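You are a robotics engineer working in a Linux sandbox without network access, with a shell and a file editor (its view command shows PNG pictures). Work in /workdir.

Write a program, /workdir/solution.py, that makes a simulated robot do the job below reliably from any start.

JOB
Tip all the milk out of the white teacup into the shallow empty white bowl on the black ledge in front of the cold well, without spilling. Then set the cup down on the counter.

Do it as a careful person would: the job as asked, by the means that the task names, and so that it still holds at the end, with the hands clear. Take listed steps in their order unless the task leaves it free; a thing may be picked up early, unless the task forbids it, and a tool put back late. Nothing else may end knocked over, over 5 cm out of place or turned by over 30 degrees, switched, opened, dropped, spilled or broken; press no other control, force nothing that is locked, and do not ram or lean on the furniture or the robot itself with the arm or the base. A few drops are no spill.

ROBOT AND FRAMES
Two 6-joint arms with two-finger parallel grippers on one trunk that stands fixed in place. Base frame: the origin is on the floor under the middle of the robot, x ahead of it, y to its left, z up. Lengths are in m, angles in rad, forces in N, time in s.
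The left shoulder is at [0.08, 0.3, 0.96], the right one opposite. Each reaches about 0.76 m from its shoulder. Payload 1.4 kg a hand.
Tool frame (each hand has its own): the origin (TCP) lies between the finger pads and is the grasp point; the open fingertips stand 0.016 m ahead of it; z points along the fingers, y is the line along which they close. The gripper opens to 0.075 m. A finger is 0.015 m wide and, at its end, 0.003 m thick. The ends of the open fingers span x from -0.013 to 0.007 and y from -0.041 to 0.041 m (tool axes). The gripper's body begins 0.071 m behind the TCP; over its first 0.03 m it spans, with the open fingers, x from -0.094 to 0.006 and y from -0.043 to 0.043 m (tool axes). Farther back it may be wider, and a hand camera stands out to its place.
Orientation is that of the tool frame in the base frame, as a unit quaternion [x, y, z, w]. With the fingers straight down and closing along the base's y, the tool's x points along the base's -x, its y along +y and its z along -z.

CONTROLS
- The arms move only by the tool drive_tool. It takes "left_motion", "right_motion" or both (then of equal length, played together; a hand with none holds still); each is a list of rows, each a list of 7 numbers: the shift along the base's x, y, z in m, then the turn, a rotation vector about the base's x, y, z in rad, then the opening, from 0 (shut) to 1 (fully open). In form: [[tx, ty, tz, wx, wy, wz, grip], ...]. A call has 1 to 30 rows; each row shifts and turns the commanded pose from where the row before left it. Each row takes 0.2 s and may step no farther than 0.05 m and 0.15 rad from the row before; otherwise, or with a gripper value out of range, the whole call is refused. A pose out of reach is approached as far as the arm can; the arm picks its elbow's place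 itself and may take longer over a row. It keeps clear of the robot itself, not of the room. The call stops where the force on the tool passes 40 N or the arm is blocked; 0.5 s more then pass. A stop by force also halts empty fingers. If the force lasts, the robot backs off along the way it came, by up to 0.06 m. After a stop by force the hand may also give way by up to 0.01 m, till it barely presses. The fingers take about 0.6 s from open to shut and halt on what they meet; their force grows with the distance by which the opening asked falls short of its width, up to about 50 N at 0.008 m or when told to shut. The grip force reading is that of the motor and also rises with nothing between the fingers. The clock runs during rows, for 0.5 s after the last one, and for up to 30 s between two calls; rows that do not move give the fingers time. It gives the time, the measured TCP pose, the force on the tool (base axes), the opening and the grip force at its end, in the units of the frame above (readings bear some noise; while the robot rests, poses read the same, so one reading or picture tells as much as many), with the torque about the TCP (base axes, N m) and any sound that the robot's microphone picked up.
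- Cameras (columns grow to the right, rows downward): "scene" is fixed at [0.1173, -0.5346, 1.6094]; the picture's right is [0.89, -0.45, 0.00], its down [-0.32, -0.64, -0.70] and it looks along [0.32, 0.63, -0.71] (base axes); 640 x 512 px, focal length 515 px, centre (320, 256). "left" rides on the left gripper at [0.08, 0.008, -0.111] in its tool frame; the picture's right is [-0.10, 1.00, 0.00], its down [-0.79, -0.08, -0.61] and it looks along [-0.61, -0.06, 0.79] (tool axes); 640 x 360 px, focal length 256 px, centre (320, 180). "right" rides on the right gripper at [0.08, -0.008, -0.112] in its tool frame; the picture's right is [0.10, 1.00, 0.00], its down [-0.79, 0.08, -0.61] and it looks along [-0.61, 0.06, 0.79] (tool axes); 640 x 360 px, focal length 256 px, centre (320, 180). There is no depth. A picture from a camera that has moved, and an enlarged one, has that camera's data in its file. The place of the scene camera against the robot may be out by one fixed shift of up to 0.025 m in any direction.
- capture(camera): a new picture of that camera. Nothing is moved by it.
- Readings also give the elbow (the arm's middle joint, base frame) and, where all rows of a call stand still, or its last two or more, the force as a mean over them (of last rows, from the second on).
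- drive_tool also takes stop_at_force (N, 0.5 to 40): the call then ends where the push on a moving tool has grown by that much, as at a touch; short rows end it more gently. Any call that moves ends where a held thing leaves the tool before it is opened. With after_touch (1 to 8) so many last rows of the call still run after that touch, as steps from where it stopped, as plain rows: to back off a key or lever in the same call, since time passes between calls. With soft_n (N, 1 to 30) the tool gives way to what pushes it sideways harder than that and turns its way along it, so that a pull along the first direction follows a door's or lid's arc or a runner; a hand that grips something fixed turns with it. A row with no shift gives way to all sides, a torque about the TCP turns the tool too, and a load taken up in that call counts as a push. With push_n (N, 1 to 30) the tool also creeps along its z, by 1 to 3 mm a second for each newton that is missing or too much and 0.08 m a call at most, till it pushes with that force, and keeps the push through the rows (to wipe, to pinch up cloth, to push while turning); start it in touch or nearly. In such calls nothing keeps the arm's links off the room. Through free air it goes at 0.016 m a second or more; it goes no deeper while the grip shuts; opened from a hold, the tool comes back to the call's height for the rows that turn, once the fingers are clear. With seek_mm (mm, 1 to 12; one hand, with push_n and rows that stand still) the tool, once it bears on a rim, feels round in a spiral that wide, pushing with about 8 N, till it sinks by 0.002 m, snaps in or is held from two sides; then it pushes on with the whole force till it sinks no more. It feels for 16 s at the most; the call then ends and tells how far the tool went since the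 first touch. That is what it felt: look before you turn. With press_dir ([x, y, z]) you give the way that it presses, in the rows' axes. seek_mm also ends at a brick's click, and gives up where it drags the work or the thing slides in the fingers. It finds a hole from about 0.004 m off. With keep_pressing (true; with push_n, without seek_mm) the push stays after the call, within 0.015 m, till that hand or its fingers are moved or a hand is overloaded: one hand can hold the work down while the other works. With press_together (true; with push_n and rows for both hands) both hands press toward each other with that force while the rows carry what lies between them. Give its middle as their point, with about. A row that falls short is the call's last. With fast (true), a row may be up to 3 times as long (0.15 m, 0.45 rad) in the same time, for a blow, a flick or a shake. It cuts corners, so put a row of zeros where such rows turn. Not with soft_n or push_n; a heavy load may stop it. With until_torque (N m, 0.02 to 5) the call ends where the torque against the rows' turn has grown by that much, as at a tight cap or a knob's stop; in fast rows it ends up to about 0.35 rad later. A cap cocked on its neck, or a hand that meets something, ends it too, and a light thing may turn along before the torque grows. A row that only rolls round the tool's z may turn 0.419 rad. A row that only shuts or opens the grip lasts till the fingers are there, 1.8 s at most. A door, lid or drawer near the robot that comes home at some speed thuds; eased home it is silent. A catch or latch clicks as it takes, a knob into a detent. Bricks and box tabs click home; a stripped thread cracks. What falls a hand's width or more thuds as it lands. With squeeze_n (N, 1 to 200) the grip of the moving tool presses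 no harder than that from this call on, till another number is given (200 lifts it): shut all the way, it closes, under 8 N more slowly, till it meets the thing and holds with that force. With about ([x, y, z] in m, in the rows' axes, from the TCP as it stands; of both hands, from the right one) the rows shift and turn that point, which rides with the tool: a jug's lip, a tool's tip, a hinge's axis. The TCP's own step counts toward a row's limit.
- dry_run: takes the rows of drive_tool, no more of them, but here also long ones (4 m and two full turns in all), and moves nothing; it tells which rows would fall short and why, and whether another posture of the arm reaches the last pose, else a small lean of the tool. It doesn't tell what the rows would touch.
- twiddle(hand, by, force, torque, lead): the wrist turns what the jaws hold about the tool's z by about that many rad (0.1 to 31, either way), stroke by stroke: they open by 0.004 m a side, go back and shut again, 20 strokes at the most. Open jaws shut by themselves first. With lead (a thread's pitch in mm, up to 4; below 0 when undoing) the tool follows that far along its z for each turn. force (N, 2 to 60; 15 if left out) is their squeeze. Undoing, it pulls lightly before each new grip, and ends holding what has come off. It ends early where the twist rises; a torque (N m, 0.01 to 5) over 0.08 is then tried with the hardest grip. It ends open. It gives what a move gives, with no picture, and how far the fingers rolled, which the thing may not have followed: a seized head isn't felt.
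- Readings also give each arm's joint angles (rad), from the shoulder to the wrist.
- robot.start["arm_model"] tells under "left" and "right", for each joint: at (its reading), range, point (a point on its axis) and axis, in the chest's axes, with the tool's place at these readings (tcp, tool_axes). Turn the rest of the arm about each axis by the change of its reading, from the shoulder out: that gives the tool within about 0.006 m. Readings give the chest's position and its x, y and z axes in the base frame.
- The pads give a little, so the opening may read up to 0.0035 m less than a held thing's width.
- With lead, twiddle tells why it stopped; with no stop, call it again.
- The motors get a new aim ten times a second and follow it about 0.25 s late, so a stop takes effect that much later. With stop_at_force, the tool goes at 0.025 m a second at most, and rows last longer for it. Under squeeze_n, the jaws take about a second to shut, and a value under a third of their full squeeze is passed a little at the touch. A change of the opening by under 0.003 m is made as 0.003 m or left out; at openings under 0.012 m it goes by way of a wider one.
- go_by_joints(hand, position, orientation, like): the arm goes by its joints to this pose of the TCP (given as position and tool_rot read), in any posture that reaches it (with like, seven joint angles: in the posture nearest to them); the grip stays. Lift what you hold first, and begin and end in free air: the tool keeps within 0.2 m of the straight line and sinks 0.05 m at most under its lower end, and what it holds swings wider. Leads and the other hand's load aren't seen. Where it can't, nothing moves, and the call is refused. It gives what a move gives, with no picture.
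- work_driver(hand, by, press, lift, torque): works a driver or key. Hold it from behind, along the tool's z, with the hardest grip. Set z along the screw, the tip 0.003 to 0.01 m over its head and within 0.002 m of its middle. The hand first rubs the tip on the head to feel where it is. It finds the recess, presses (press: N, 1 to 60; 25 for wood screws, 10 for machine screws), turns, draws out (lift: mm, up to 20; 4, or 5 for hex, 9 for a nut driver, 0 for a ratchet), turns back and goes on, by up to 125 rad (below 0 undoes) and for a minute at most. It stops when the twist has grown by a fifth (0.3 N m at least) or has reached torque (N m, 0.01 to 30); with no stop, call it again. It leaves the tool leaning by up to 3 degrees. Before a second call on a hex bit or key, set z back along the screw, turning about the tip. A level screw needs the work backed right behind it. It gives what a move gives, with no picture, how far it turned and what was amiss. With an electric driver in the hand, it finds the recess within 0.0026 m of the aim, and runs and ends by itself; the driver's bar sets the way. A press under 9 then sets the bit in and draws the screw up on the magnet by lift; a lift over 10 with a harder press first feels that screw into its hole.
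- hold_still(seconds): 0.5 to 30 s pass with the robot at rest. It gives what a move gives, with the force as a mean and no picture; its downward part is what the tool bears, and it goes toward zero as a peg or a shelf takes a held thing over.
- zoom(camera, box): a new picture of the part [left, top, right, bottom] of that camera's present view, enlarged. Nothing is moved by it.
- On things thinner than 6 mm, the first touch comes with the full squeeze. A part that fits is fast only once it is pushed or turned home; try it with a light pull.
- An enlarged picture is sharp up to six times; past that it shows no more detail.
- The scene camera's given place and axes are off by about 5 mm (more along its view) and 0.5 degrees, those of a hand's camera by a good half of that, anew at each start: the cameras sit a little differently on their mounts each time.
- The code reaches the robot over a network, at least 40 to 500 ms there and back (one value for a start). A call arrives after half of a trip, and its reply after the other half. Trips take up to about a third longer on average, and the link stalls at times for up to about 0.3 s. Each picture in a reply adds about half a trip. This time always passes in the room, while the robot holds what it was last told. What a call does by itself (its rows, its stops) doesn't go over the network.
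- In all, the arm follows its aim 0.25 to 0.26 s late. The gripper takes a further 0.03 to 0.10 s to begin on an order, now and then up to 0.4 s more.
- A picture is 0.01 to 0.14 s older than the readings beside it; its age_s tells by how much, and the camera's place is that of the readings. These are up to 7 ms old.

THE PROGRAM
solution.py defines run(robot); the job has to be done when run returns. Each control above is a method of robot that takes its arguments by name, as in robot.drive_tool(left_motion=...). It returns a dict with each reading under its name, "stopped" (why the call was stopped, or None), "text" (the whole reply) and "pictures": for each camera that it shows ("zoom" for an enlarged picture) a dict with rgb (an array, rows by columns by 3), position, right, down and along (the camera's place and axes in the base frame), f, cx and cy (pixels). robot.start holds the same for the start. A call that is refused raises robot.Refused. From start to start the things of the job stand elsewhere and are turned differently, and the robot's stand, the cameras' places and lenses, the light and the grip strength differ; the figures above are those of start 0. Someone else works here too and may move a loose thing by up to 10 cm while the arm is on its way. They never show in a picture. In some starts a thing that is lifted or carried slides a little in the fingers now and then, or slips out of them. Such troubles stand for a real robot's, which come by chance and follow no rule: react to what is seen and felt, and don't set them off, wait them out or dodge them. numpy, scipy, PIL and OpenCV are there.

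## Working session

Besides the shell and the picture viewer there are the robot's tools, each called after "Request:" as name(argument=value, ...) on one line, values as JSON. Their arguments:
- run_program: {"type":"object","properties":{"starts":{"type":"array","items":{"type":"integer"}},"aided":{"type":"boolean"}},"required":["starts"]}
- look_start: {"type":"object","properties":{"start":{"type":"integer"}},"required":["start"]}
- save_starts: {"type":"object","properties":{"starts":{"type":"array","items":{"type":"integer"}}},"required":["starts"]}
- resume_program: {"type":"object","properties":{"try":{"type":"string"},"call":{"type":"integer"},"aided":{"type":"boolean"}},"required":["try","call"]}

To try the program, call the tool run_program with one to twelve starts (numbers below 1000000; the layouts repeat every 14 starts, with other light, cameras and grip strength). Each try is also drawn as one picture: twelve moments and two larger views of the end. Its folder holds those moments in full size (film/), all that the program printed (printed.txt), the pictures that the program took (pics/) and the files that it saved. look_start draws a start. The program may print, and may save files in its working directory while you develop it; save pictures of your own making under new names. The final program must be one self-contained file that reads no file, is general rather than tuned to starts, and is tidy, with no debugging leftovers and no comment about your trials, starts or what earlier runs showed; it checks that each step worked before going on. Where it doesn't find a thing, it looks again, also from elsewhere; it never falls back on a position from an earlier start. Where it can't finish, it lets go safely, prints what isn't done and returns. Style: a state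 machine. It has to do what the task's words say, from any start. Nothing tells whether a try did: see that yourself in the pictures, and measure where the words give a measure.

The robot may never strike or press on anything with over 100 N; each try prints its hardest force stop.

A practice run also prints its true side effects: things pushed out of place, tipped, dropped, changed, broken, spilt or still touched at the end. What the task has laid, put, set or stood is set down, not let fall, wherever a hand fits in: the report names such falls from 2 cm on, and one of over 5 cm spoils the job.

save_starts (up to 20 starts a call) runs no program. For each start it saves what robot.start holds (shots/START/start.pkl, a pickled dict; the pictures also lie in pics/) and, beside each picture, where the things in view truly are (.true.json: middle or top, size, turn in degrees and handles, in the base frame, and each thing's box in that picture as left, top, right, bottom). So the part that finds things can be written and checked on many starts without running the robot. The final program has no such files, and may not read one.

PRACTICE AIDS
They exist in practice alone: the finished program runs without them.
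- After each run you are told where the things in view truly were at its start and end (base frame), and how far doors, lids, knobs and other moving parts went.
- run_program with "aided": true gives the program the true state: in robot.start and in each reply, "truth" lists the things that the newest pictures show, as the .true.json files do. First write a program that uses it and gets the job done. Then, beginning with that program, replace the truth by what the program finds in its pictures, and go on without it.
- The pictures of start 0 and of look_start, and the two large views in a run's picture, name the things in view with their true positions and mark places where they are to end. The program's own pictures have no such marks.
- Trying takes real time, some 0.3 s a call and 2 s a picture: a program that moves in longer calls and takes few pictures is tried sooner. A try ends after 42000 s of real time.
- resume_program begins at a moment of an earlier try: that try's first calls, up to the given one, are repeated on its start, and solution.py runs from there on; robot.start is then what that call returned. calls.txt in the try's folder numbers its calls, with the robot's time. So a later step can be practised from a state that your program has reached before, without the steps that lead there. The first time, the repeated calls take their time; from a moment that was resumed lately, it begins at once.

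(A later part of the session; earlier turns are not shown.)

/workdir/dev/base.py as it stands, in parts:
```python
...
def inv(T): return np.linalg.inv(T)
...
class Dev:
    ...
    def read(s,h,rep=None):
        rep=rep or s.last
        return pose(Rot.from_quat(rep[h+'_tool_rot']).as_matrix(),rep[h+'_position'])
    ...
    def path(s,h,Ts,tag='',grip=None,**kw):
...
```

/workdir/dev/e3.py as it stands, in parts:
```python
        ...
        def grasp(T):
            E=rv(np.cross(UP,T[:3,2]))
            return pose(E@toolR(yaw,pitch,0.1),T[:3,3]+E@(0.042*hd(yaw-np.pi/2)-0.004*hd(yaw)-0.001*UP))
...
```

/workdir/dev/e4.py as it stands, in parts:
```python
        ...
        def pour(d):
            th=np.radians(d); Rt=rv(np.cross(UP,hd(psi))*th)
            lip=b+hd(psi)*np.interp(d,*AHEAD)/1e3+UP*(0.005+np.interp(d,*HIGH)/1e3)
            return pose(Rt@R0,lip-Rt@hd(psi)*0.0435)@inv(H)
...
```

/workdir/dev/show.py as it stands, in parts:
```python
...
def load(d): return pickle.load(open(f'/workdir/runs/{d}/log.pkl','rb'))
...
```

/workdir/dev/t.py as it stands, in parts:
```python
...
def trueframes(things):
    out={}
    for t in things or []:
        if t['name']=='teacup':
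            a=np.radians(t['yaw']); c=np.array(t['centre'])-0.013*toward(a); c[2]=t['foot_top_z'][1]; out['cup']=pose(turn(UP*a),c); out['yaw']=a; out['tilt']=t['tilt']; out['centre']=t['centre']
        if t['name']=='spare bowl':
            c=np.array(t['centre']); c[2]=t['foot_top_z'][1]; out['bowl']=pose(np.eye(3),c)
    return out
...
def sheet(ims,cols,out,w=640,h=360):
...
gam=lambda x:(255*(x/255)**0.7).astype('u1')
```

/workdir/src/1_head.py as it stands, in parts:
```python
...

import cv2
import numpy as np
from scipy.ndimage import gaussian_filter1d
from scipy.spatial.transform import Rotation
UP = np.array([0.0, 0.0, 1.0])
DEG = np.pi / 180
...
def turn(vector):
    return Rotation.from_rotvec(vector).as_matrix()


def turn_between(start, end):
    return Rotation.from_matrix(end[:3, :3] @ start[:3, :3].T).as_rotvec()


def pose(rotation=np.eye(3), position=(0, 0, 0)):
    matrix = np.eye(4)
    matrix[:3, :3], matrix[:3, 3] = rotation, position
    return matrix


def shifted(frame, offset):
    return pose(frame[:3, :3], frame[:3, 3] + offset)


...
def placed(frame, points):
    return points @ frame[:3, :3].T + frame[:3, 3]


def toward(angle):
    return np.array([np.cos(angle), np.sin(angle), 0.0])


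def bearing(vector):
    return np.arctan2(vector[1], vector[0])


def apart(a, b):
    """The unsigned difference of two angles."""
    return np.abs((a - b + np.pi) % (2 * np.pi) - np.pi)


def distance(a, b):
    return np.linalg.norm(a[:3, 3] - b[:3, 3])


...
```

View /workdir/runs/007_start0/film.png

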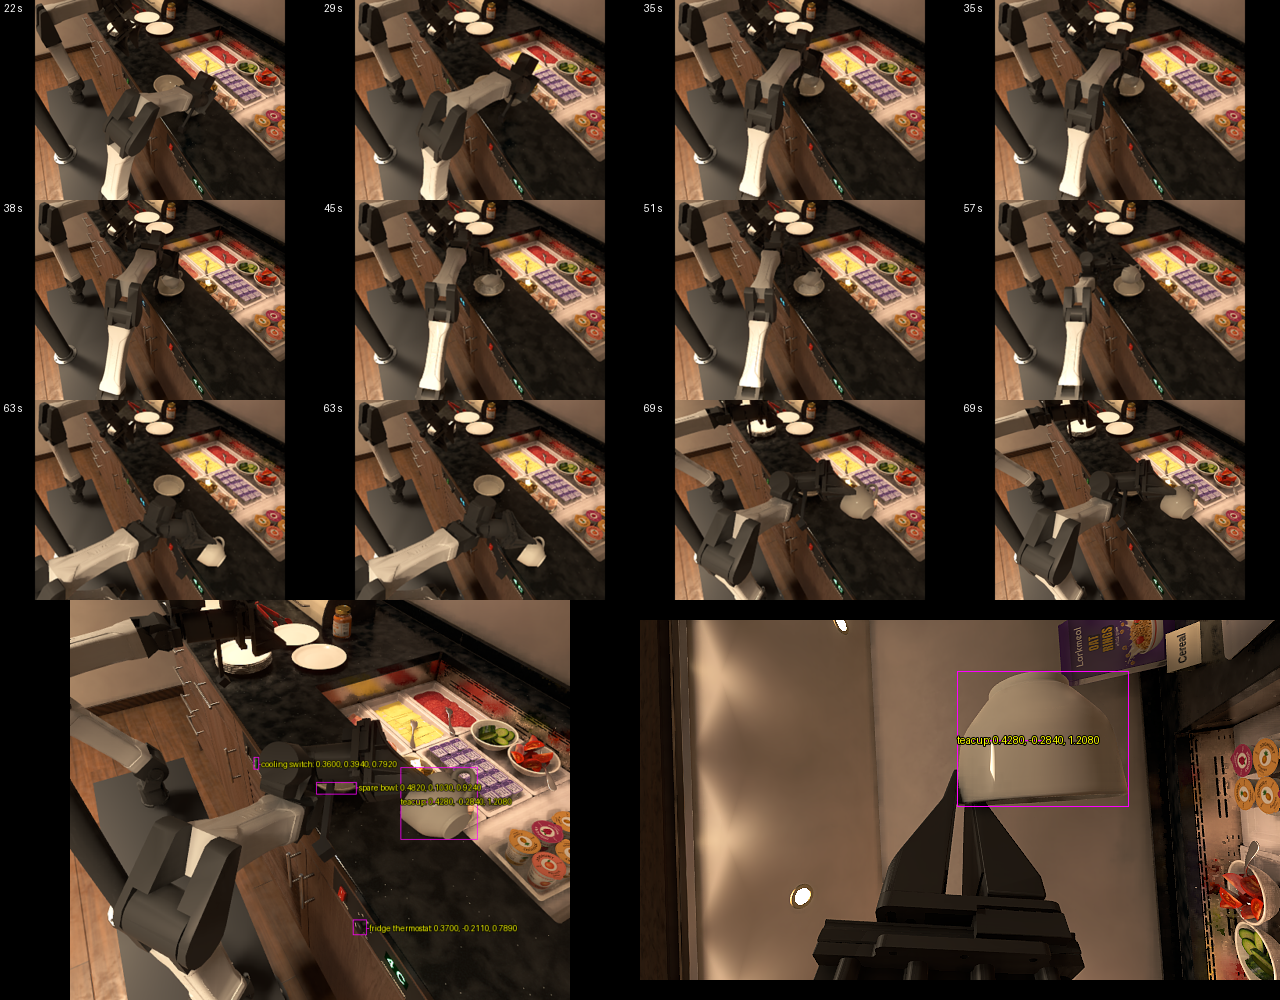

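```bash
cd /workdir && cat > /tmp/a.py <<'E'
import sys; sys.path.insert(0,'/workdir/dev')
from t import *
L=pickle.load(open('runs/005_start0/log.pkl','rb'))
ims=[]
for i,(tag,cmd,rep) in enumerate(L):
    for c,p in (rep.get('pictures') or {}).items():
        if c in('right','left') and i>0:
            ims.append((gam(p['rgb'][::-1,::-1]),f'{i} {tag} {c}'))
sheet(ims,4,'/tmp/s.png',480,270)
print(L[3][2]['text']); print(L[3][2].keys()); print(L[0][2].keys())
E
python3 /tmp/a.py
```

```text
time_s: 6.4
left_position: [0.3052, 0.3043, 0.9892]
left_tool_rot: [-0.003, 1.0, 0.004, -0.006]
left_wrist_force: [-0.4, 0.4, -2.6]
left_ft_torque: [0.0, 0.0, 0.02]
left_opening: 0.0751
left_grip_force: 0.1
left_joint angles: [-0.012, 0.075, 0.0, 1.712, 1.365, 1.578, -0.007]
left_elbow: [0.0997, 0.2998, 1.2231]
right_position: [0.42, -0.2988, 1.1198]
right_tool_rot: [-0.002, 0.799, 0.001, 0.602]
right_wrist_force: [2.9, -0.2, 4.1]
right_ft_torque: [0.02, 0.14, 0.01]
right_opening: 0.0751
right_grip_force: 0.0
right_joint angles: [0.003, -0.508, 0.0, 2.169, 0.188, 1.571, 0.0]
right_elbow: [-0.0479, -0.3, 1.1909]
right joints allow a turn about the tool's z of: [2.094, -2.094]
chest position: [0.0002, -0.0001, 0.9599]
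chest axes: [[1.0, 0.0, 0.0], [0.0, 1.0, 0.0], [0.0, 0.0, 1.0]]
dict_keys(['stopped', 'text', 'time_s', 'left_position', 'left_tool_rot', 'left_wrist_force', 'left_ft_torque', 'left_opening', 'left_grip_force', 'left_joint angles', 'left_elbow', 'right_position', 'right_tool_rot', 'right_wrist_force', 'right_ft_torque', 'right_opening', 'right_grip_force', 'right_joint angles', 'right_elbow', "right joints allow a turn about the tool's z of", 'chest position', 'chest axes', 'truth', 'pictures'])
dict_keys(['stopped', 'text', 'time_s', 'left_position', 'left_tool_rot', 'left_wrist_force', 'left_ft_torque', 'left_opening', 'left_grip_force', 'left_joint angles', 'left_elbow', 'right_position', 'right_tool_rot', 'right_wrist_force', 'right_ft_torque', 'right_opening', 'right_grip_force', 'right_joint angles', 'right_elbow', 'chest position', 'chest axes', 'truth', 'pictures', 'arm_model'])
```

View /tmp/s.png

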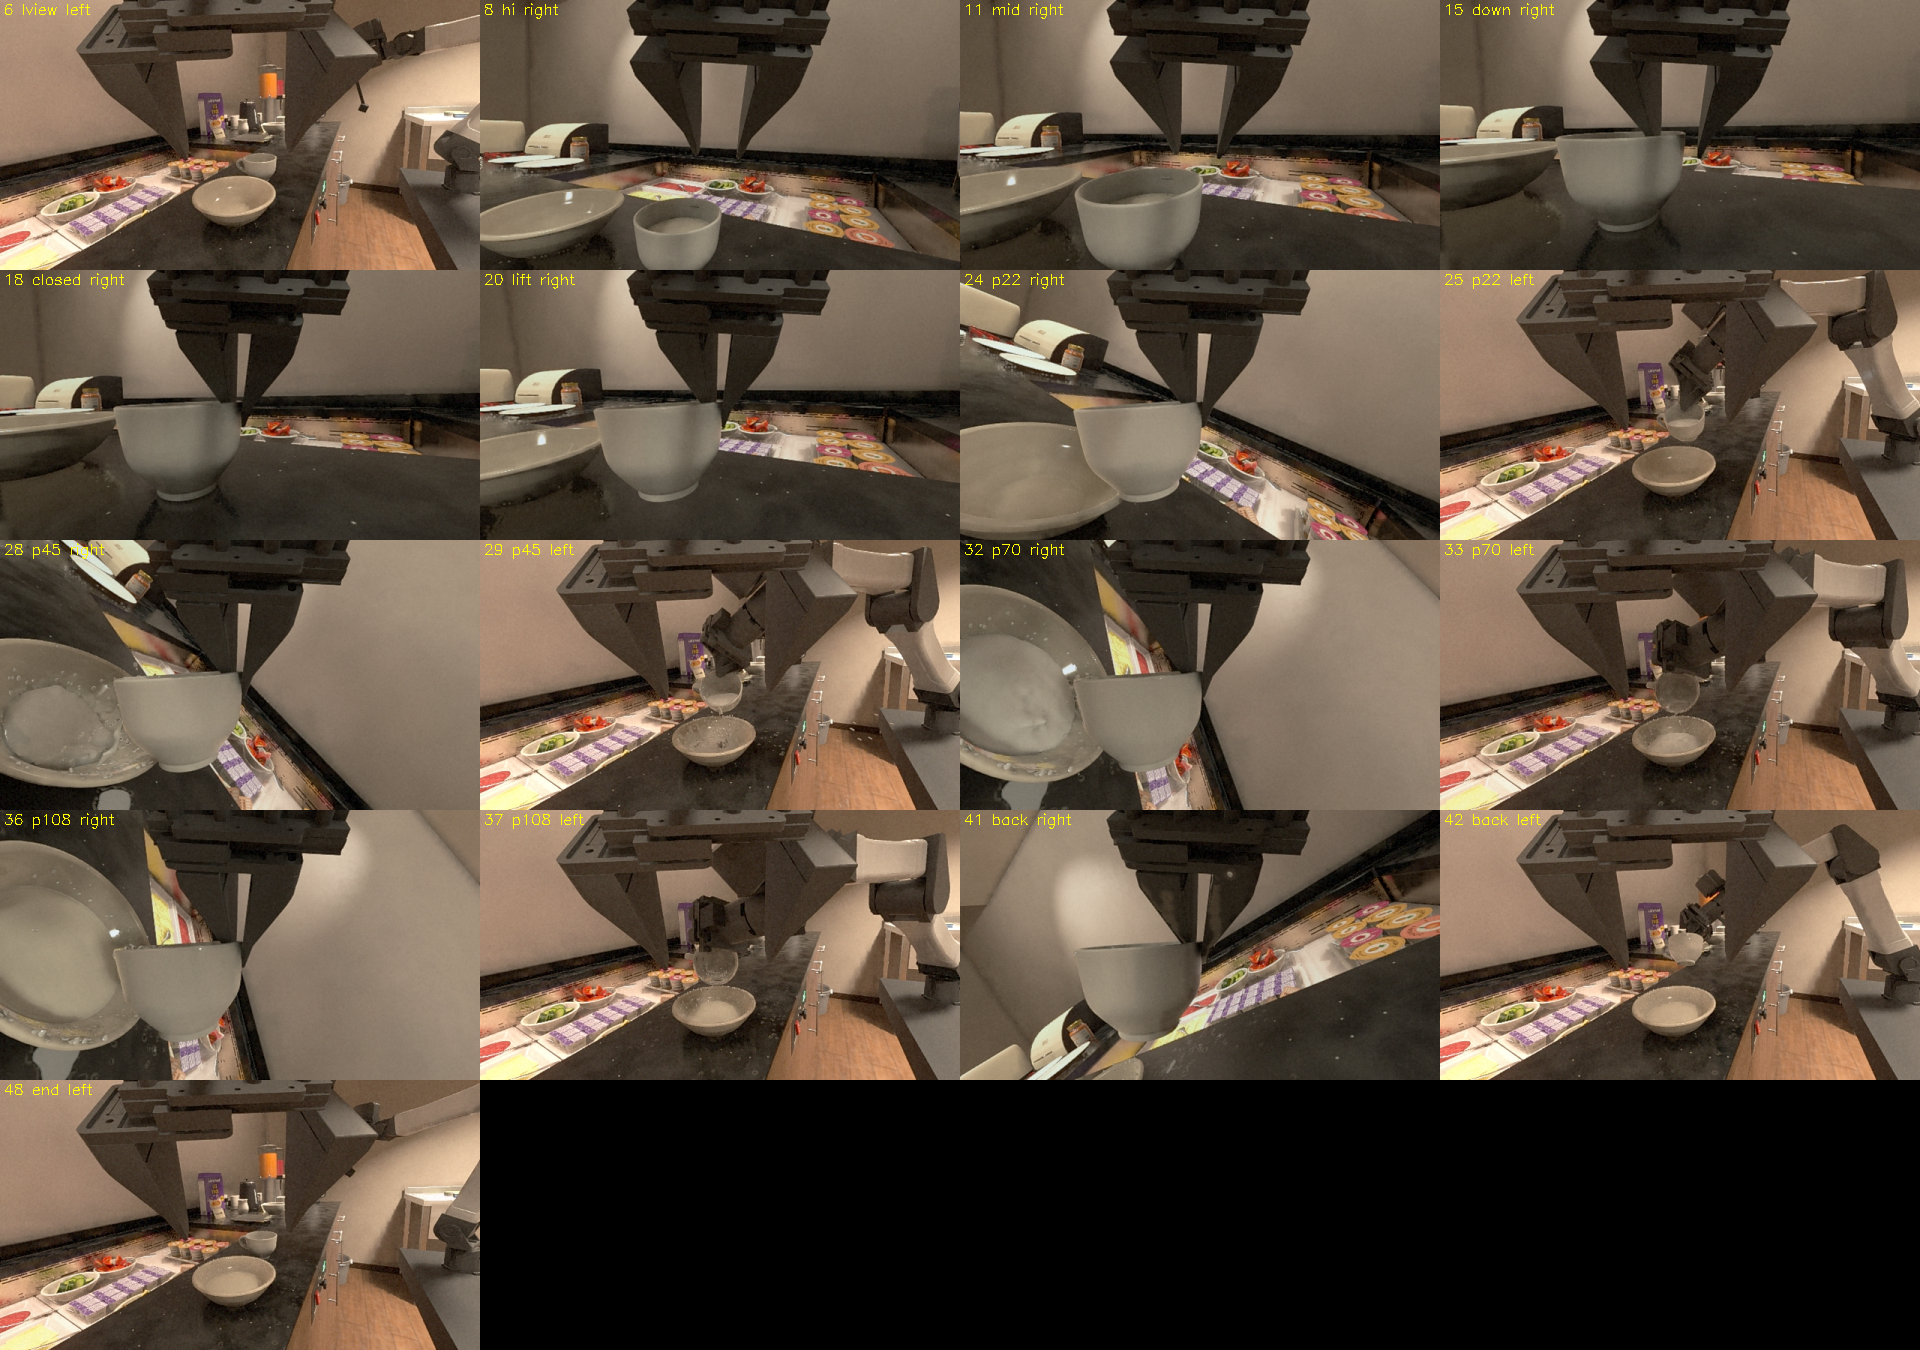

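```bash
cd /workdir && cat > /tmp/a.py <<'E'
import sys; sys.path.insert(0,'/workdir/dev')
from t import *
np.set_printoptions(precision=3)
L=pickle.load(open('runs/007_start0/log.pkl','rb'))
ims=[]
for i,(tag,cmd,rep) in enumerate(L):
    for c,p in (rep.get('pictures') or {}).items():
        if c in('right',) and i>0:
            ims.append((gam(p['rgb'][::-1,::-1]),f'{i} {tag} {c}')); k=rep.keys(); tx=rep['text']
        if c=='zoom': kz=rep.keys(); sh=p['rgb'].shape
sheet(ims,3,'/tmp/s.png',480,270)
print(k,kz,sh,tx[:300])
for s in range(20):
    d=pickle.load(open(f'shots/{s}/start.pkl','rb')); tf=trueframes(json.load(open(f'shots/{s}/pics/000_scene.true.json'))['things'])
    print(s,d['chest position'],d['right_position'],d['left_position'],tf['cup'][:3,3],tf['bowl'][:3,3],round(tf['yaw']/DEG))
print(json.dumps(d['arm_model']['right'])[:1500])
E
python3 /tmp/a.py
```

```text
dict_keys(['stopped', 'text', 'taken', 'truth', 'pictures']) dict_keys(['stopped', 'text', '2.88 times; it has an f, cx and cy of its own', 'truth', 'pictures']) (512, 640, 3) taken
0 [0.0002, -0.0001, 0.9599] [0.3055, -0.2986, 0.8836] [0.3056, 0.3031, 0.8844] [ 0.509 -0.068  0.961] [0.482 0.103 0.949] 11
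1 [0.0001, 0.0001, 0.96] [0.3971, -0.2999, 0.8842] [0.3057, 0.2985, 0.8848] [ 0.568 -0.03   0.956] [0.533 0.131 0.944] -15
2 [0.0001, -0.0001, 0.96] [0.3055, -0.3032, 0.8843] [0.3052, 0.2999, 0.8844] [ 0.585 -0.128  0.963] [0.548 0.049 0.951] 164
3 [-0.0, 0.0001, 0.9599] [0.3028, -0.3007, 0.8842] [0.3964, 0.3006, 0.8844] [ 0.61  -0.131  0.955] [0.577 0.079 0.942] 168
4 [0.0001, -0.0001, 0.9601] [0.3066, -0.3001, 0.8844] [0.3063, 0.3022, 0.8851] [ 0.524 -0.155  0.97 ] [ 0.496 -0.004  0.958] 179
5 [-0.0001, -0.0001, 0.9599] [0.3062, -0.2991, 0.8841] [0.2983, 0.2447, 0.8845] [ 0.566 -0.1    0.96 ] [0.533 0.109 0.948] 139
6 [-0.0, -0.0002, 0.9601] [0.3001, -0.2463, 0.8844] [0.3076, 0.3033, 0.8854] [ 0.483 -0.207  0.965] [ 0.541 -0.052  0.953] 173
7 [0.0001, -0.0, 0.9601] [0.3054, -0.2979, 0.884] [0.3023, 0.3004, 0.8876] [ 0.55  -0.017  0.966] [0.527 0.16  0.954] -37
8 [-0.0, 0.0002, 0.9598] [0.3068, -0.2998, 0.8843] [0.3071, 0.298, 0.8852] [ 0.575 -0.084  0.953] [0.56  0.084 0.941] 3
9 [0.0, 0.0001, 0.9599] [0.3062, -0.2977, 0.8845] [0.3052, 0.2975, 0.8844] [ 0.47  -0.138  0.958] [0.434 0.056 0.946] 149
10 [0.0, -0.0, 0.9599] [0.3974, -0.2978, 0.8848] [0.3081, 0.3014, 0.885] [ 0.593 -0.079  0.963] [0.636 0.107 0.951] 78
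11 [0.0001, 0.0001, 0.9601] [0.3065, -0.3005, 0.8846] [0.305, 0.3026, 0.8849] [ 0.509 -0.195  0.965] [ 0.477 -0.013  0.953] -84
12 [0.0001, 0.0001, 0.9601] [0.3059, -0.3003, 0.8842] [0.3083, 0.3023, 0.8847] [ 0.521 -0.204  0.969] [0.515 0.027 0.957] 85
13 [0.0, 0.0001, 0.9601] [0.394, -0.3001, 0.8854] [0.307, 0.3002, 0.8863] [ 0.598 -0.084  0.962] [0.596 0.11  0.95 ] 2
14 [0.0001, -0.0001, 0.9599] [0.3055, -0.2984, 0.8838] [0.305, 0.3025, 0.8841] [ 0.509 -0.068  0.961] [0.482 0.103 0.949] 11
15 [-0.0, -0.0004, 0.96] [0.3967, -0.3025, 0.8845] [0.3052, 0.3001, 0.8843] [ 0.568 -0.03   0.969] [0.533 0.131 0.956] -15
16 [-0.0, -0.0003, 0.9599] [0.306, -0.3003, 0.8849] [0.3048, 0.299, 0.8847] [ 0.585 -0.128  0.955] [0.548 0.049 0.943] 164
17 [0.0001, 0.0, 0.96] [0.3027, -0.3005, 0.8845] [0.3968, 0.2998, 0.8854] [ 0.61  -0.131  0.954] [0.577 0.079 0.941] 168
18 [-0.0001, 0.0002, 0.96] [0.3065, -0.3025, 0.8843] [0.3062, 0.298, 0.885] [ 0.524 -0.155  0.956] [ 0.496 -0.004  0.943] 179
19 [0.0001, -0.0001, 0.9599] [0.3063, -0.2991, 0.8844] [0.3053, 0.298, 0.8855] [ 0.566 -0.1    0.959] [0.533 0.109 0.946] 139
{"at": [0.00017, 0.13736, 0.0, 2.06647, 0.93358, 1.56451, -0.00384], "range": [[-2.58309, 3.01942], [-1.53589, 2.05949], [0.0, 0.0], [0.03491, 3.05433], [-1.53589, 1.53589], [0.03491, 3.10669], [-2.05949, 2.05949]], "point": [[0.06, -0.3, -0.0409], [0.08, -0.3, 0.0], [0.08, -0.3, 0.0], [0.1161, -0.3, 0.2615], [0.3492, -0.2999, 0.165], [0.389, -0.2999, 0.0911], [0.3496, -0.2997, 0.0557]], "axis": [[0.0, 0.0, 1.0], [-0.0002, 1.0, 0.0], [0.0, 0.0, 0.0], [-0.0002, 1.0, 0.0], [-0.0002, 1.0, 0.0], [-1.0, -0.0002, -0.0043], [0.0043, 0.0063, -1.0]], "slides": [false, false, false, false, false, false, false], "tcp": [0.3062, -0.2991, -0.0755], "tool_axes": [[-1.0, -0.0041, -0.0043], [-0.0041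, 1.0, 0.0063], [0.0043, 0.0063, -1.0]]}
```

View /tmp/s.png

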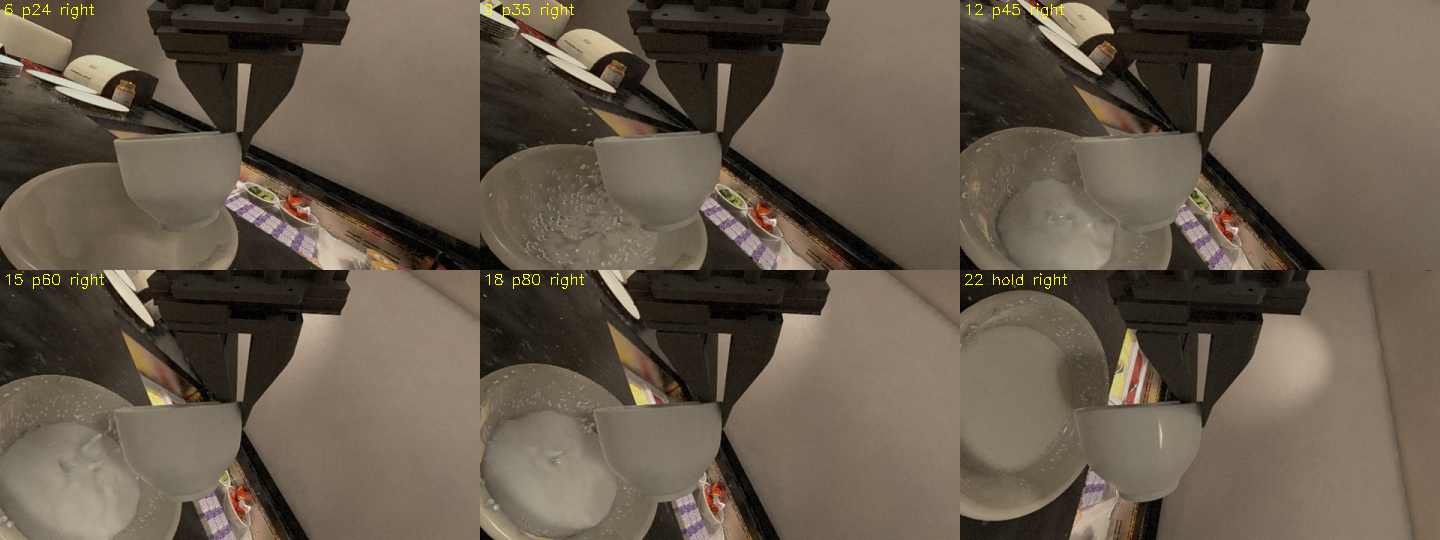

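```bash
cd /workdir && cat > src/3_plan.py <<'E'

# ---------------------------------------------------------------- planning
# side is 1 for the left arm and -1 for the right. The cup's x axis points to its handle.
# A hold is the cup's pose in the tool frame.

UNFIT = 100.0
GAP = 0.014
HAND = np.array([*product([0.007], [-0.018, 0.018], [0.016]),
                 *product([0.008, -0.094], [-0.06, 0.06], [-0.06, -0.2]),
                 *product([0.062, 0.098], [-0.026, 0.026], [-0.094, -0.13])])
SOLID_CUP = np.vstack([part[::3] for part in CUP.parts] + [HANDLE])

# The stages of tipping: the cup's tilt, how far its lip stands past the middle of the bowl,
# and how deep the bowl counts as free under its rim.
TILTS = np.array([0, 13, 27, 42, 57, 73, 90, 107]) * DEG
AHEAD = np.array([30, 32, 33, 33, 27, 19, 11, 3]) / 1000
FREE = np.array([0, 0, 32, 28, 20, 10, 2, 0]) / 1000

Grasp = namedtuple("Grasp", "cost hold")
Pour = namedtuple("Pour", "cost lip directions")


def shoulder(side):
    """The point on the arm's upright first axis at the height of its second."""
    return np.array([0.06, 0.3 * side, 0.96])


def facing(heading, pitch, lean=0.0):
    """The tool's axes with the fingers raised by pitch from straight down and the camera under them."""
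    return turn(heading * UP) @ turn([lean, 0, 0]) @ turn([0, -pitch, 0]) @ np.diag([-1.0, 1.0, -1.0])


def strain(side, tools):
    """For an array of tool poses: 0 where the arm holds one with ease, 1 near the end of its reach or of a joint."""
    x, y, z, place = (tools[..., :3, k] for k in range(4))
    wrist = place - 0.1663 * z - 0.044 * x - shoulder(side)
    span = np.hypot(wrist[..., 0], wrist[..., 1])
    outward = wrist * [1, 1, 0] / span[..., None]
    dip = np.arctan2((z * outward).sum(-1), z[..., 2]) % (2 * np.pi)
    swing = np.arcsin(np.clip((z * np.cross(UP, outward)).sum(-1), -1, 1))
    under = np.cos(dip)[..., None] * outward - np.sin(dip)[..., None] * UP
    roll = np.arctan2((under * y).sum(-1), (under * x).sum(-1))
    out, rise = span - 0.02 - 0.074 * np.sin(dip), wrist[..., 2] - 0.074 * np.cos(dip)
    reach, upper, fore = np.hypot(out, rise), 0.264, 0.2523
    bend = np.arccos(np.clip((reach ** 2 - upper ** 2 - fore ** 2) / (2 * upper * fore), -1, 1))
    lean = np.arctan2(out, rise) - np.arctan2(fore * np.sin(bend), upper + fore * np.cos(bend))
    nod = dip - lean - bend - 0.24
    return np.max([(reach - 0.45) / 0.053, (np.abs(nod) - 1.1) / 0.35, (np.abs(swing) - 0.9) / 0.4,
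                   (np.abs(roll) - 1.7) / 0.28, np.zeros_like(reach)], axis=0)


def burden(share):
    """The cost of using up this share of a margin; it turns steep where the margin is gone."""
    return np.maximum(share, 0) ** 2 + 30 * UNFIT * np.maximum(share - 1, 0)


def headroom(points, bowl, free=0.0):
    """The least height of the points over the counter and over the bowl, which is free to this depth."""
    offset = points - bowl[:3, 3]
    radius = np.hypot(offset[:, 0], offset[:, 1])
    hollow = np.maximum([-0.044, -0.026], -free)
    return np.min(offset[:, 2] - np.interp(radius, [0.022, 0.045, 0.062, 0.09, 0.098], [*hollow, 0, 0, -BOWL.height]))


def tipping(hold, lip, free=FREE):
    """The cup's poses for tipping it along x, as low as it can go over a bowl that stands at the origin."""
    solid = np.vstack([SOLID_CUP, placed(inv(hold), HAND)])
    cups = []
    for tilt, ahead, depth in zip(TILTS, AHEAD, free):
        rotation = turn([0, tilt, 0]) @ turn(-lip * UP)
        cup = pose(rotation, ahead * toward(0) - rotation @ toward(lip) * CUP.radius)
        cups.append(shifted(cup, (GAP - headroom(placed(cup, solid), pose(), depth)) * UP))
    return np.array(cups)


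def pour_path(pour, hold, bowl, free=FREE):
    """The tool's pose at each stage of tipping."""
    return [pose(turn(direction * UP), bowl[:3, 3]) @ cup @ inv(hold)
            for direction, cup in zip(pour.directions, tipping(hold, pour.lip, free))]


def plan_pour(side, hold, bowl):
    """Picks the spot of the rim to pour over, and for each stage the direction that suits the arm."""
    settings = np.array([pose(turn(direction * UP), bowl[:3, 3]) for direction in AROUND])
    swerve = (apart(AROUND[:, None], AROUND) / (15 * DEG)) ** 2
    opposite = bearing(inv(hold)[:3, 3]) + np.pi
    plans = []
    for offset in np.arange(-45, 46, 15) * DEG:
        lip = opposite + offset
        cups = tipping(hold, lip)
        costs = burden(strain(side, settings @ (cups @ inv(hold))[:, None]))
        total, routes = costs[0], AROUND[:, None]
        for cost in costs[1:]:
            before = (total + swerve).argmin(1)
            total, routes = (total + swerve).min(1) + cost, np.c_[routes[before], AROUND]
        near_handle = burden((75 * DEG - apart(lip, 0)) / (40 * DEG))
        cost = total.min() + 3 * near_handle + (offset / (35 * DEG)) ** 2
        plans.append(Pour(cost, lip, gaussian_filter1d(np.unwrap(routes[total.argmin()]), 0.5, mode="nearest")))
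    return min(plans, key=lambda plan: plan.cost)


def stance_cost(side, tool, bowl):
    """The cost of coming straight down to this pose at a standing cup."""
    too_low = (0.025 - headroom(placed(tool, HAND), bowl)) / 0.015
    return 2 * burden(strain(side, np.array([tool, shifted(tool, 0.08 * UP)]))).sum() + burden(too_low)


def plan_grasp(side, cup, bowl):
    """Picks the spot and slope for pinching the rim, clear of the handle and good for the pour that follows."""
    options = []
    for heading, pitch in product(AROUND[::2], np.array([50, 56, 62]) * DEG):
        spot = heading + side * np.pi / 2
        pinch = pose(facing(heading, pitch, -0.115 * side), 0.042 * toward(spot) - 0.004 * toward(heading) - 0.001 * UP)
        near_handle = burden((70 * DEG - apart(spot, 0)) / (25 * DEG))
        options.append(Grasp(stance_cost(side, cup @ pinch, bowl) + 4 * near_handle, inv(pinch)))
    best = Grasp(np.inf, None)
    for option in sorted(options, key=lambda grasp: grasp.cost)[:30]:
        if option.cost < best.cost:
            cost = option.cost + plan_pour(side, option.hold, bowl).cost
            if cost < best.cost:
                best = Grasp(cost, option.hold)
    return best


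def plan_rest(side, hold, home, bowl):
    """Where to set the cup down: where it stood, or farther along the ledge if the bowl is in the way."""
    def cost(place):
        crowded = -headroom(placed(place, SOLID_CUP), bowl) / 0.025
        return (stance_cost(side, place @ inv(hold), bowl) + burden(crowded)
                + 200 * distance(place, home) + 15 * np.linalg.norm(turn_between(place, home)))
    return min((pose(turn(spin * UP) @ home[:3, :3], home[:3, 3] + [0, along, 0])
                for along, spin in product(np.linspace(-0.16, 0.16, 17), np.linspace(-0.5, 0.5, 5))), key=cost)

E
python3 - <<'E'
import re
p='/workdir/src/1_head.py'; s=open(p).read()
s=s.replace("import cv2\nimport numpy as np\n","from collections import namedtuple\nfrom itertools import product\n\nimport cv2\nimport numpy as np\nfrom numpy.linalg import inv\n")
open(p,'w').write(s)
E
cat > dev/t_plan.py <<'E'
from t import *
for s in range(14):
    tf=trueframes(json.load(open(f'shots/{s}/pics/000_scene.true.json'))['things'])
    for side in(-1,1):
        t0=time.time(); g=plan_grasp(side,tf['cup'],tf['bowl']); dt=time.time()-t0
        p=plan_pour(side,g.hold,tf['bowl']); T=tf['cup']@inv(g.hold); P=pour_path(p,g.hold,tf['bowl'])
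        spot=bearing(inv(g.hold)[:3,3])
        lips=[(placed(c,toward(p.lip)*CUP.radius)[2])*1e3 for c in tipping(g.hold,p.lip)]
        print(s,'RL'[side>0],'cost %.1f'%g.cost,'hd %d pitch %d spot %d lip %d off %d'%(bearing(T[:3,2])/DEG,np.arccos(-T[2,2])/DEG,spot/DEG,apart(p.lip,0)/DEG,(p.lip-spot-np.pi)/DEG),'dir',np.rint(p.directions[[0,2,4,7]]/DEG),'str',strain(side,np.array([T]+P)),np.rint(lips).astype(int),'%.1fs'%dt)
E
python3 dev/t_plan.py
```

```text
0 R cost 0.3 hd 25 pitch 56 spot -85 lip 94 off 0 dir [130. 130. 130. 130.] str [0.  0.2 0.3 0.  0.  0.  0.  0.1 0.4] [78 71 30 18 10 10 12 13] 0.1s
0 L cost 0.1 hd -13 pitch 56 spot 75 lip 104 off 0 dir [-145. -145. -145. -145.] str [0.  0.  0.  0.  0.  0.  0.  0.  0.3] [78 71 30 18 10 10 12 13] 0.0s
1 R cost 1.1 hd -11 pitch 62 spot -95 lip 99 off 14 dir [135. 135. 135. 135.] str [0.  0.4 0.4 0.  0.  0.  0.  0.  0.5] [78 71 30 18 10  9 12 13] 0.1s
1 L cost 0.3 hd -9 pitch 56 spot 105 lip 74 off 0 dir [-135. -135. -135. -135.] str [0.  0.1 0.  0.  0.  0.  0.  0.  0.3] [78 71 33 23 13 10 12 13] 0.0s
2 R cost 0.4 hd -12 pitch 62 spot 84 lip 95 off 0 dir [120. 120. 120. 120.] str [0.  0.  0.1 0.  0.  0.  0.  0.  0.3] [78 71 30 18 10  9 12 13] 0.2s
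2 L cost 638.2 hd -19 pitch 62 spot -84 lip 95 off 0 dir [-135. -135. -135. -135.] str [0.5 0.  0.  0.  0.  0.  0.  0.  0.3] [78 71 30 18 10  9 12 13] 0.0s
3 R cost 1.0 hd -28 pitch 62 spot 64 lip 100 off 14 dir [130. 130. 130. 130.] str [0.  0.4 0.4 0.  0.  0.  0.  0.  0.4] [78 71 30 18 10 10 12 13] 0.2s
3 L cost 2364.2 hd -25 pitch 62 spot -94 lip 85 off 0 dir [-125. -125. -125. -125.] str [0.8 0.  0.  0.  0.  0.  0.  0.  0.3] [78 71 33 19 10 10 12 13] 0.0s
4 R cost 0.1 hd 23 pitch 56 spot 104 lip 75 off 0 dir [140. 140. 140. 140.] str [0.  0.1 0.  0.  0.  0.  0.  0.  0.3] [78 71 33 23 13 10 12 13] 0.1s
4 L cost 1.8 hd -14 pitch 62 spot -94 lip 85 off 0 dir [-145. -145. -145. -145.] str [0.2 0.  0.  0.  0.  0.  0.  0.  0.3] [78 71 33 19 10 10 12 13] 0.0s
5 R cost 0.8 hd -27 pitch 62 spot 94 lip 70 off 14 dir [135. 135. 135. 135.] str [0.  0.2 0.2 0.  0.  0.  0.  0.  0.4] [78 71 35 26 17 10 12 13] 0.2s
5 L cost 1.0 hd -24 pitch 62 spot -64 lip 115 off 0 dir [-140. -140. -140. -140.] str [0.  0.  0.  0.  0.  0.  0.  0.  0.3] [78 71 30 18 10 10 12 13] 0.0s
6 R cost 0.1 hd 17 pitch 56 spot 104 lip 75 off 0 dir [125. 125. 125. 125.] str [0.  0.  0.  0.  0.  0.  0.  0.  0.4] [78 71 33 23 13 10 12 13] 0.1s
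6 L cost 1.9 hd -30 pitch 62 spot -104 lip 75 off 0 dir [-120. -120. -120. -120.] str [0.2 0.  0.  0.  0.  0.  0.  0.  0.3] [78 71 33 23 13 10 12 13] 0.0s
7 R cost 2.0 hd -13 pitch 62 spot -75 lip 119 off 15 dir [135. 139. 140. 140.] str [0.  0.7 0.7 0.4 0.2 0.  0.  0.  0.4] [78 71 30 18 10 10 12 13] 0.1s
7 L cost 0.3 hd -21 pitch 56 spot 115 lip 64 off 0 dir [-130. -130. -130. -130.] str [0.  0.  0.  0.  0.  0.  0.  0.  0.3] [78 71 34 26 19 12 12 13] 0.0s
8 R cost 0.8 hd 6 pitch 62 spot -95 lip 99 off 14 dir [135. 135. 135. 135.] str [0.  0.3 0.2 0.  0.  0.  0.  0.  0.4] [78 71 30 18 10  9 12 13] 0.1s
8 L cost 0.8 hd -20 pitch 62 spot 75 lip 104 off 0 dir [-130. -130. -130. -130.] str [0.  0.  0.  0.  0.  0.  0.  0.  0.3] [78 71 30 18 10 10 12 13] 0.0s
9 R cost 0.1 hd -26 pitch 56 spot 84 lip 95 off 0 dir [155. 155. 155. 155.] str [0.  0.1 0.  0.  0.  0.  0.  0.  0.3] [78 71 30 18 10  9 12 13] 0.2s
9 L cost 0.2 hd -25 pitch 56 spot -74 lip 105 off 0 dir [-160. -160. -160. -160.] str [0.  0.  0.  0.  0.  0.  0.  0.  0.3] [78 71 30 18 10 10 12 13] 0.0s
10 R cost 2065.7 hd 21 pitch 62 spot -155 lip 69 off 45 dir [141. 150. 149. 136.] str [0.  1.5 1.2 0.5 0.1 0.  0.1 0.6 0.8] [78 71 35 26 18 18 42 66] 0.2s
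10 L cost 7789.9 hd -45 pitch 62 spot -24 lip 155 off 0 dir [-100. -100. -100. -100.] str [0.5 0.  0.2 0.  0.1 0.1 0.1 0.  0.3] [78 71 30 18 10  9 12 13] 0.0s
11 R cost 0.8 hd -49 pitch 56 spot -65 lip 114 off 0 dir [145. 145. 145. 145.] str [0.1 0.  0.  0.  0.  0.  0.  0.  0.3] [78 71 30 18 10  9 12 13] 0.0s
11 L cost 1719.3 hd -17 pitch 62 spot 165 lip 29 off -14 dir [-130. -130. -130. -130.] str [0.5 0.  0.  0.  0.  0.  0.  0.  0.8] [78 71 30 23 25 29 31 25] 0.0s
12 R cost 0.9 hd -50 pitch 56 spot 124 lip 55 off 0 dir [125. 125. 125. 125.] str [0.1 0.  0.  0.  0.  0.  0.  0.  0.4] [78 71 33 26 19 17 12 13] 0.2s
12 L cost 4914.5 hd -48 pitch 62 spot -34 lip 145 off 0 dir [-140. -140. -140. -140.] str [0.8 0.  0.  0.  0.  0.  0.  0.  0.3] [78 71 30 18 10 10 12 13] 0.0s
13 R cost 3.2 hd 5 pitch 62 spot -95 lip 114 off 29 dir [135. 135. 135. 135.] str [0.  1.  0.8 0.3 0.1 0.  0.  0.1 0.6] [78 71 30 18 10  9 12 28] 0.2s
13 L cost 1.9 hd -21 pitch 62 spot 75 lip 104 off 0 dir [-120. -120. -120. -120.] str [0.2 0.  0.  0.  0.  0.  0.  0.  0.3] [78 71 30 18 10 10 12 13] 0.0s
```

```bash
cd /workdir && python3 - <<'E'
p='/workdir/src/3_plan.py'; s=open(p).read()
a=s.index("# The stages of tipping"); b=s.index("Grasp = namedtuple")
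s=s[:a]+'''# The stages of tipping: the cup's tilt, how far its lip stands past the middle of the bowl and aside
# toward the arm, and how deep the bowl counts as free under its rim.
TILTS = np.array([0, 13, 27, 42, 57, 74, 92, 110]) * DEG
AHEAD = np.array([20, 30, 33, 33, 27, 19, 11, 3]) / 1000
ASIDE = np.array([35, 15, 0, 0, 0, 0, 0, 0]) / 1000
FREE = np.array([0, 0, 32, 28, 20, 10, 2, 0]) / 1000

'''+s[b:]
s=s.replace('"cost lip directions"','"cost lip aside directions"')
a=s.index("def tipping"); b=s.index("def stance_cost")
s=s[:a]+'''def tipping(hold, lip, aside, free=FREE):
    """The cup's poses for tipping it along x, as low as it can go over a bowl that stands at the origin."""
    solid = np.vstack([SOLID_CUP, placed(inv(hold), HAND)])
    cups = []
    for tilt, x, y, depth in zip(TILTS, AHEAD, aside, free):
        rotation = turn([0, tilt, 0]) @ turn(-lip * UP)
        cup = pose(rotation, [x, y, 0] - rotation @ toward(lip) * CUP.radius)
        cups.append(shifted(cup, (GAP - headroom(placed(cup, solid), pose(), depth)) * UP))
    return np.array(cups)


def pour_path(pour, hold, bowl, free=FREE):
    """The tool's pose at each stage of tipping."""
    return [pose(turn(direction * UP), bowl[:3, 3]) @ cup @ inv(hold)
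            for direction, cup in zip(pour.directions, tipping(hold, pour.lip, pour.aside, free))]


def easiest_directions(side, tools, bowl):
    """The pouring direction for each stage that asks least of the arm and changes little, and its cost."""
    settings = np.array([pose(turn(direction * UP), bowl[:3, 3]) for direction in AROUND])
    costs = burden(strain(side, settings @ tools[:, None]))
    swerve = (apart(AROUND[:, None], AROUND) / (15 * DEG)) ** 2
    total, routes = costs[0], AROUND[:, None]
    for cost in costs[1:]:
        steps = total + swerve
        total, routes = steps.min(1) + cost, np.c_[routes[steps.argmin(1)], AROUND]
    return np.unwrap(routes[total.argmin()]), total.min()


def plan_pour(side, hold, bowl):
    """Picks the spot of the rim to pour over, away from the fingers and the handle."""
    opposite = bearing(inv(hold)[:3, 3]) + np.pi
    plans = []
    for offset, nearer in product(np.arange(-45, 46, 15) * DEG, (0, 0.016)):
        lip, aside = opposite + offset, -side * (ASIDE + nearer)
        directions, effort = easiest_directions(side, tipping(hold, lip, aside) @ inv(hold), bowl)
        near_handle = burden((85 * DEG - apart(lip, 0)) / (50 * DEG))
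        plans.append(Pour(effort + 3 * near_handle + (offset / (35 * DEG)) ** 2 + 50 * nearer, lip, aside, directions))
    return min(plans, key=lambda plan: plan.cost)


'''+s[b:]
s=s.replace('''    too_low = (0.025 - headroom(placed(tool, HAND), bowl)) / 0.015
    return 2 * burden(strain(side, np.array([tool, shifted(tool, 0.08 * UP)]))).sum() + burden(too_low)
''','''    too_low = (0.024 - headroom(placed(tool, HAND), bowl)) / 0.015
    askew = apart(bearing(tool[:3, 2]), bearing(tool[:3, 3] - shoulder(side)))
    return 2 * burden(strain(side, np.array([tool, shifted(tool, 0.06 * UP)]))).sum() + burden(too_low) + askew ** 2
''')
open(p,'w').write(s)
E
sed -i 's/tipping(g.hold,p.lip)/tipping(g.hold,p.lip,p.aside)/; s/%dt)/%dt,p.aside[3])/' dev/t_plan.py; python3 dev/t_plan.py
cat > dev/t_plan2.py <<'E'
from t import *
rng=np.random.default_rng(0); bad=0;n=0
for s in range(14):
  tf=trueframes(json.load(open(f'shots/{s}/pics/000_scene.true.json'))['things'])
  for k in range(14):
    c,b=tf['cup'].copy(),tf['bowl'].copy(); d=rng.uniform(0.04,0.1)*toward(rng.uniform(0,7))
    if k%2: c=shifted(c,d)
    else: b=shifted(b,d)
    if distance(c,b)<0.135 or abs(d[0])>0.06: continue
    co=[plan_grasp(sd,c,b).cost for sd in(-1,1)]; n+=1
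    if min(co)>UNFIT: bad+=1; print(s,'cup' if k%2 else 'bowl',np.rint(d*1e3),np.rint(co))
print(bad,n)
E
python3 dev/t_plan2.py
```

```text
0 R cost 0.5 hd 25 pitch 56 spot -85 lip 94 off 0 dir [140. 140. 140. 140.] str [0.  0.  0.2 0.1 0.  0.  0.  0.  0.6] [78 71 30 18 10  9 12 13] 0.3s 0.0
0 L cost 0.4 hd -13 pitch 56 spot 75 lip 104 off 0 dir [-150. -150. -150. -150.] str [0.  0.  0.  0.  0.  0.  0.  0.  0.5] [78 71 30 18 10  9 12 13] 0.1s -0.0
1 R cost 0.8 hd 8 pitch 62 spot -75 lip 119 off 15 dir [145. 145. 145. 145.] str [0.  0.2 0.3 0.  0.  0.  0.  0.  0.4] [78 71 30 18 10  9 12 13] 0.2s 0.0
1 L cost 0.5 hd -9 pitch 56 spot 105 lip 74 off 0 dir [-140. -140. -140. -140.] str [0.  0.2 0.  0.  0.  0.  0.  0.  0.5] [78 71 33 23 13  9 12 13] 0.1s -0.0
2 R cost 0.6 hd -2 pitch 62 spot 94 lip 85 off 0 dir [130. 130. 130. 130.] str [0.  0.  0.  0.  0.  0.  0.  0.  0.5] [78 71 33 19 10  9 12 13] 0.4s 0.0
2 L cost 2.8 hd -19 pitch 62 spot -84 lip 110 off 14 dir [-120. -120. -120. -120.] str [0.5 0.  0.  0.  0.  0.  0.  0.  0.1] [78 71 30 18 10  9 12 13] 0.0s -0.0
3 R cost 0.9 hd -8 pitch 62 spot 84 lip 80 off 14 dir [140. 140. 140. 140.] str [0.  0.2 0.3 0.  0.  0.  0.  0.  0.4] [78 71 33 22 10  9 12 13] 0.4s 0.0
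3 L cost 1426.1 hd -25 pitch 62 spot -94 lip 100 off 14 dir [-115. -115. -115. -115.] str [0.8 0.  0.  0.  0.  0.  0.  0.  0.1] [78 71 30 18 10  9 12 13] 0.0s -0.0
4 R cost 0.3 hd 13 pitch 56 spot 94 lip 100 off -14 dir [130. 130. 130. 130.] str [0.  0.  0.1 0.  0.  0.  0.  0.  0.2] [78 71 30 18 10  9 12 13] 0.2s 0.0
4 L cost 1.6 hd -14 pitch 62 spot -94 lip 100 off 14 dir [-125. -125. -125. -125.] str [0.2 0.  0.  0.  0.  0.  0.  0.  0.1] [78 71 30 18 10  9 12 13] 0.0s -0.0
5 R cost 1.3 hd -17 pitch 62 spot 104 lip 75 off 0 dir [130. 130. 130. 130.] str [0.  0.  0.3 0.3 0.3 0.2 0.  0.  0.5] [78 71 33 23 13  9 12 13] 0.5s 0.0
5 L cost 0.7 hd -24 pitch 62 spot -64 lip 130 off 15 dir [-115. -115. -115. -115.] str [0.  0.  0.  0.  0.  0.  0.  0.  0.1] [78 71 30 18 10  9 12 13] 0.1s -0.0
6 R cost 0.3 hd 7 pitch 56 spot 94 lip 100 off -14 dir [120. 120. 120. 120.] str [0.  0.  0.2 0.1 0.  0.  0.  0.  0.3] [78 71 30 18 10  9 12 13] 0.2s 0.0
6 L cost 1.7 hd -30 pitch 62 spot -104 lip 75 off 0 dir [-135. -135. -135. -135.] str [0.2 0.  0.1 0.  0.  0.  0.  0.  0.5] [78 71 33 23 13  9 12 13] 0.1s -0.0
7 R cost 1.8 hd -13 pitch 62 spot -75 lip 119 off 15 dir [140. 145. 145. 145.] str [0.  0.3 0.5 0.4 0.1 0.  0.  0.  0.5] [78 71 30 18 10  9 12 13] 0.2s 0.0
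7 L cost 0.8 hd -21 pitch 56 spot 115 lip 64 off 0 dir [-135. -135. -135. -135.] str [0.  0.  0.  0.  0.  0.  0.  0.  0.5] [78 71 34 26 19 11 12 13] 0.2s -0.0
8 R cost 0.6 hd 16 pitch 62 spot -85 lip 109 off 14 dir [140. 140. 140. 140.] str [0.  0.  0.1 0.  0.  0.  0.  0.  0.4] [78 71 30 18 10  9 12 13] 0.3s 0.0
8 L cost 0.6 hd -20 pitch 62 spot 75 lip 89 off 14 dir [-115. -115. -115. -115.] str [0.  0.  0.  0.  0.  0.  0.  0.  0.1] [78 71 31 18 10  9 12 13] 0.1s -0.0
9 R cost 0.3 hd 3 pitch 56 spot 114 lip 80 off -14 dir [140. 140. 140. 140.] str [0.  0.  0.  0.  0.  0.  0.  0.  0.2] [78 71 33 22 10  9 12 13] 0.3s 0.0
9 L cost 0.3 hd -25 pitch 56 spot -74 lip 105 off 0 dir [-160. -160. -160. -160.] str [0.  0.  0.  0.  0.  0.  0.  0.  0.5] [78 71 30 18 10  9 12 13] 0.1s -0.0
10 R cost 4.1 hd 41 pitch 62 spot -135 lip 74 off 29 dir [135. 135. 135. 135.] str [0.  0.7 0.8 0.6 0.3 0.1 0.  0.1 0.5] [78 71 38 24 14  9 12 35] 0.5s 0.016
10 L cost 7213.1 hd -45 pitch 62 spot -24 lip 155 off 0 dir [-110. -110. -110. -110.] str [0.5 0.  0.1 0.  0.  0.  0.  0.  0.5] [78 71 30 18 10  9 12 13] 0.0s -0.0
11 R cost 2.0 hd -49 pitch 56 spot -65 lip 99 off -14 dir [130. 130. 130. 130.] str [0.1 0.  0.  0.  0.  0.  0.  0.  0.2] [78 71 30 18 10  9 12 13] 0.1s 0.0
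11 L cost 908.4 hd -17 pitch 62 spot 165 lip 30 off 45 dir [-115. -115. -140. -145.] str [0.5 0.  0.2 0.6 1.  1.  0.6 0.1 0. ] [78 71 46 40 33 30 30 24] 0.0s -0.016
12 R cost 2.0 hd 59 pitch 56 spot -125 lip 69 off 14 dir [135. 135. 135. 135.] str [0.  0.  0.  0.  0.  0.  0.  0.  0.8] [78 71 35 26 18  9 12 13] 0.6s 0.0
12 L cost 3875.7 hd -48 pitch 62 spot -34 lip 160 off 15 dir [-125. -125. -125. -125.] str [0.8 0.  0.  0.  0.  0.  0.  0.  0.1] [78 71 30 18 10  9 12 13] 0.0s -0.0
13 R cost 2.1 hd 15 pitch 62 spot -85 lip 124 off 30 dir [135. 135. 135. 135.] str [0.  0.4 0.6 0.3 0.1 0.  0.  0.2 0.7] [78 71 30 18 10  9 12 35] 0.4s 0.0
13 L cost 1.4 hd -21 pitch 62 spot 75 lip 89 off 14 dir [-110. -110. -110. -110.] str [0.2 0.  0.1 0.  0.  0.  0.  0.  0.1] [78 71 31 18 10  9 12 13] 0.0s -0.0
10 bowl [59. 45.  0.] [8827. 3982.]
10 bowl [46. 12.  0.] [2987. 3982.]
2 96
```

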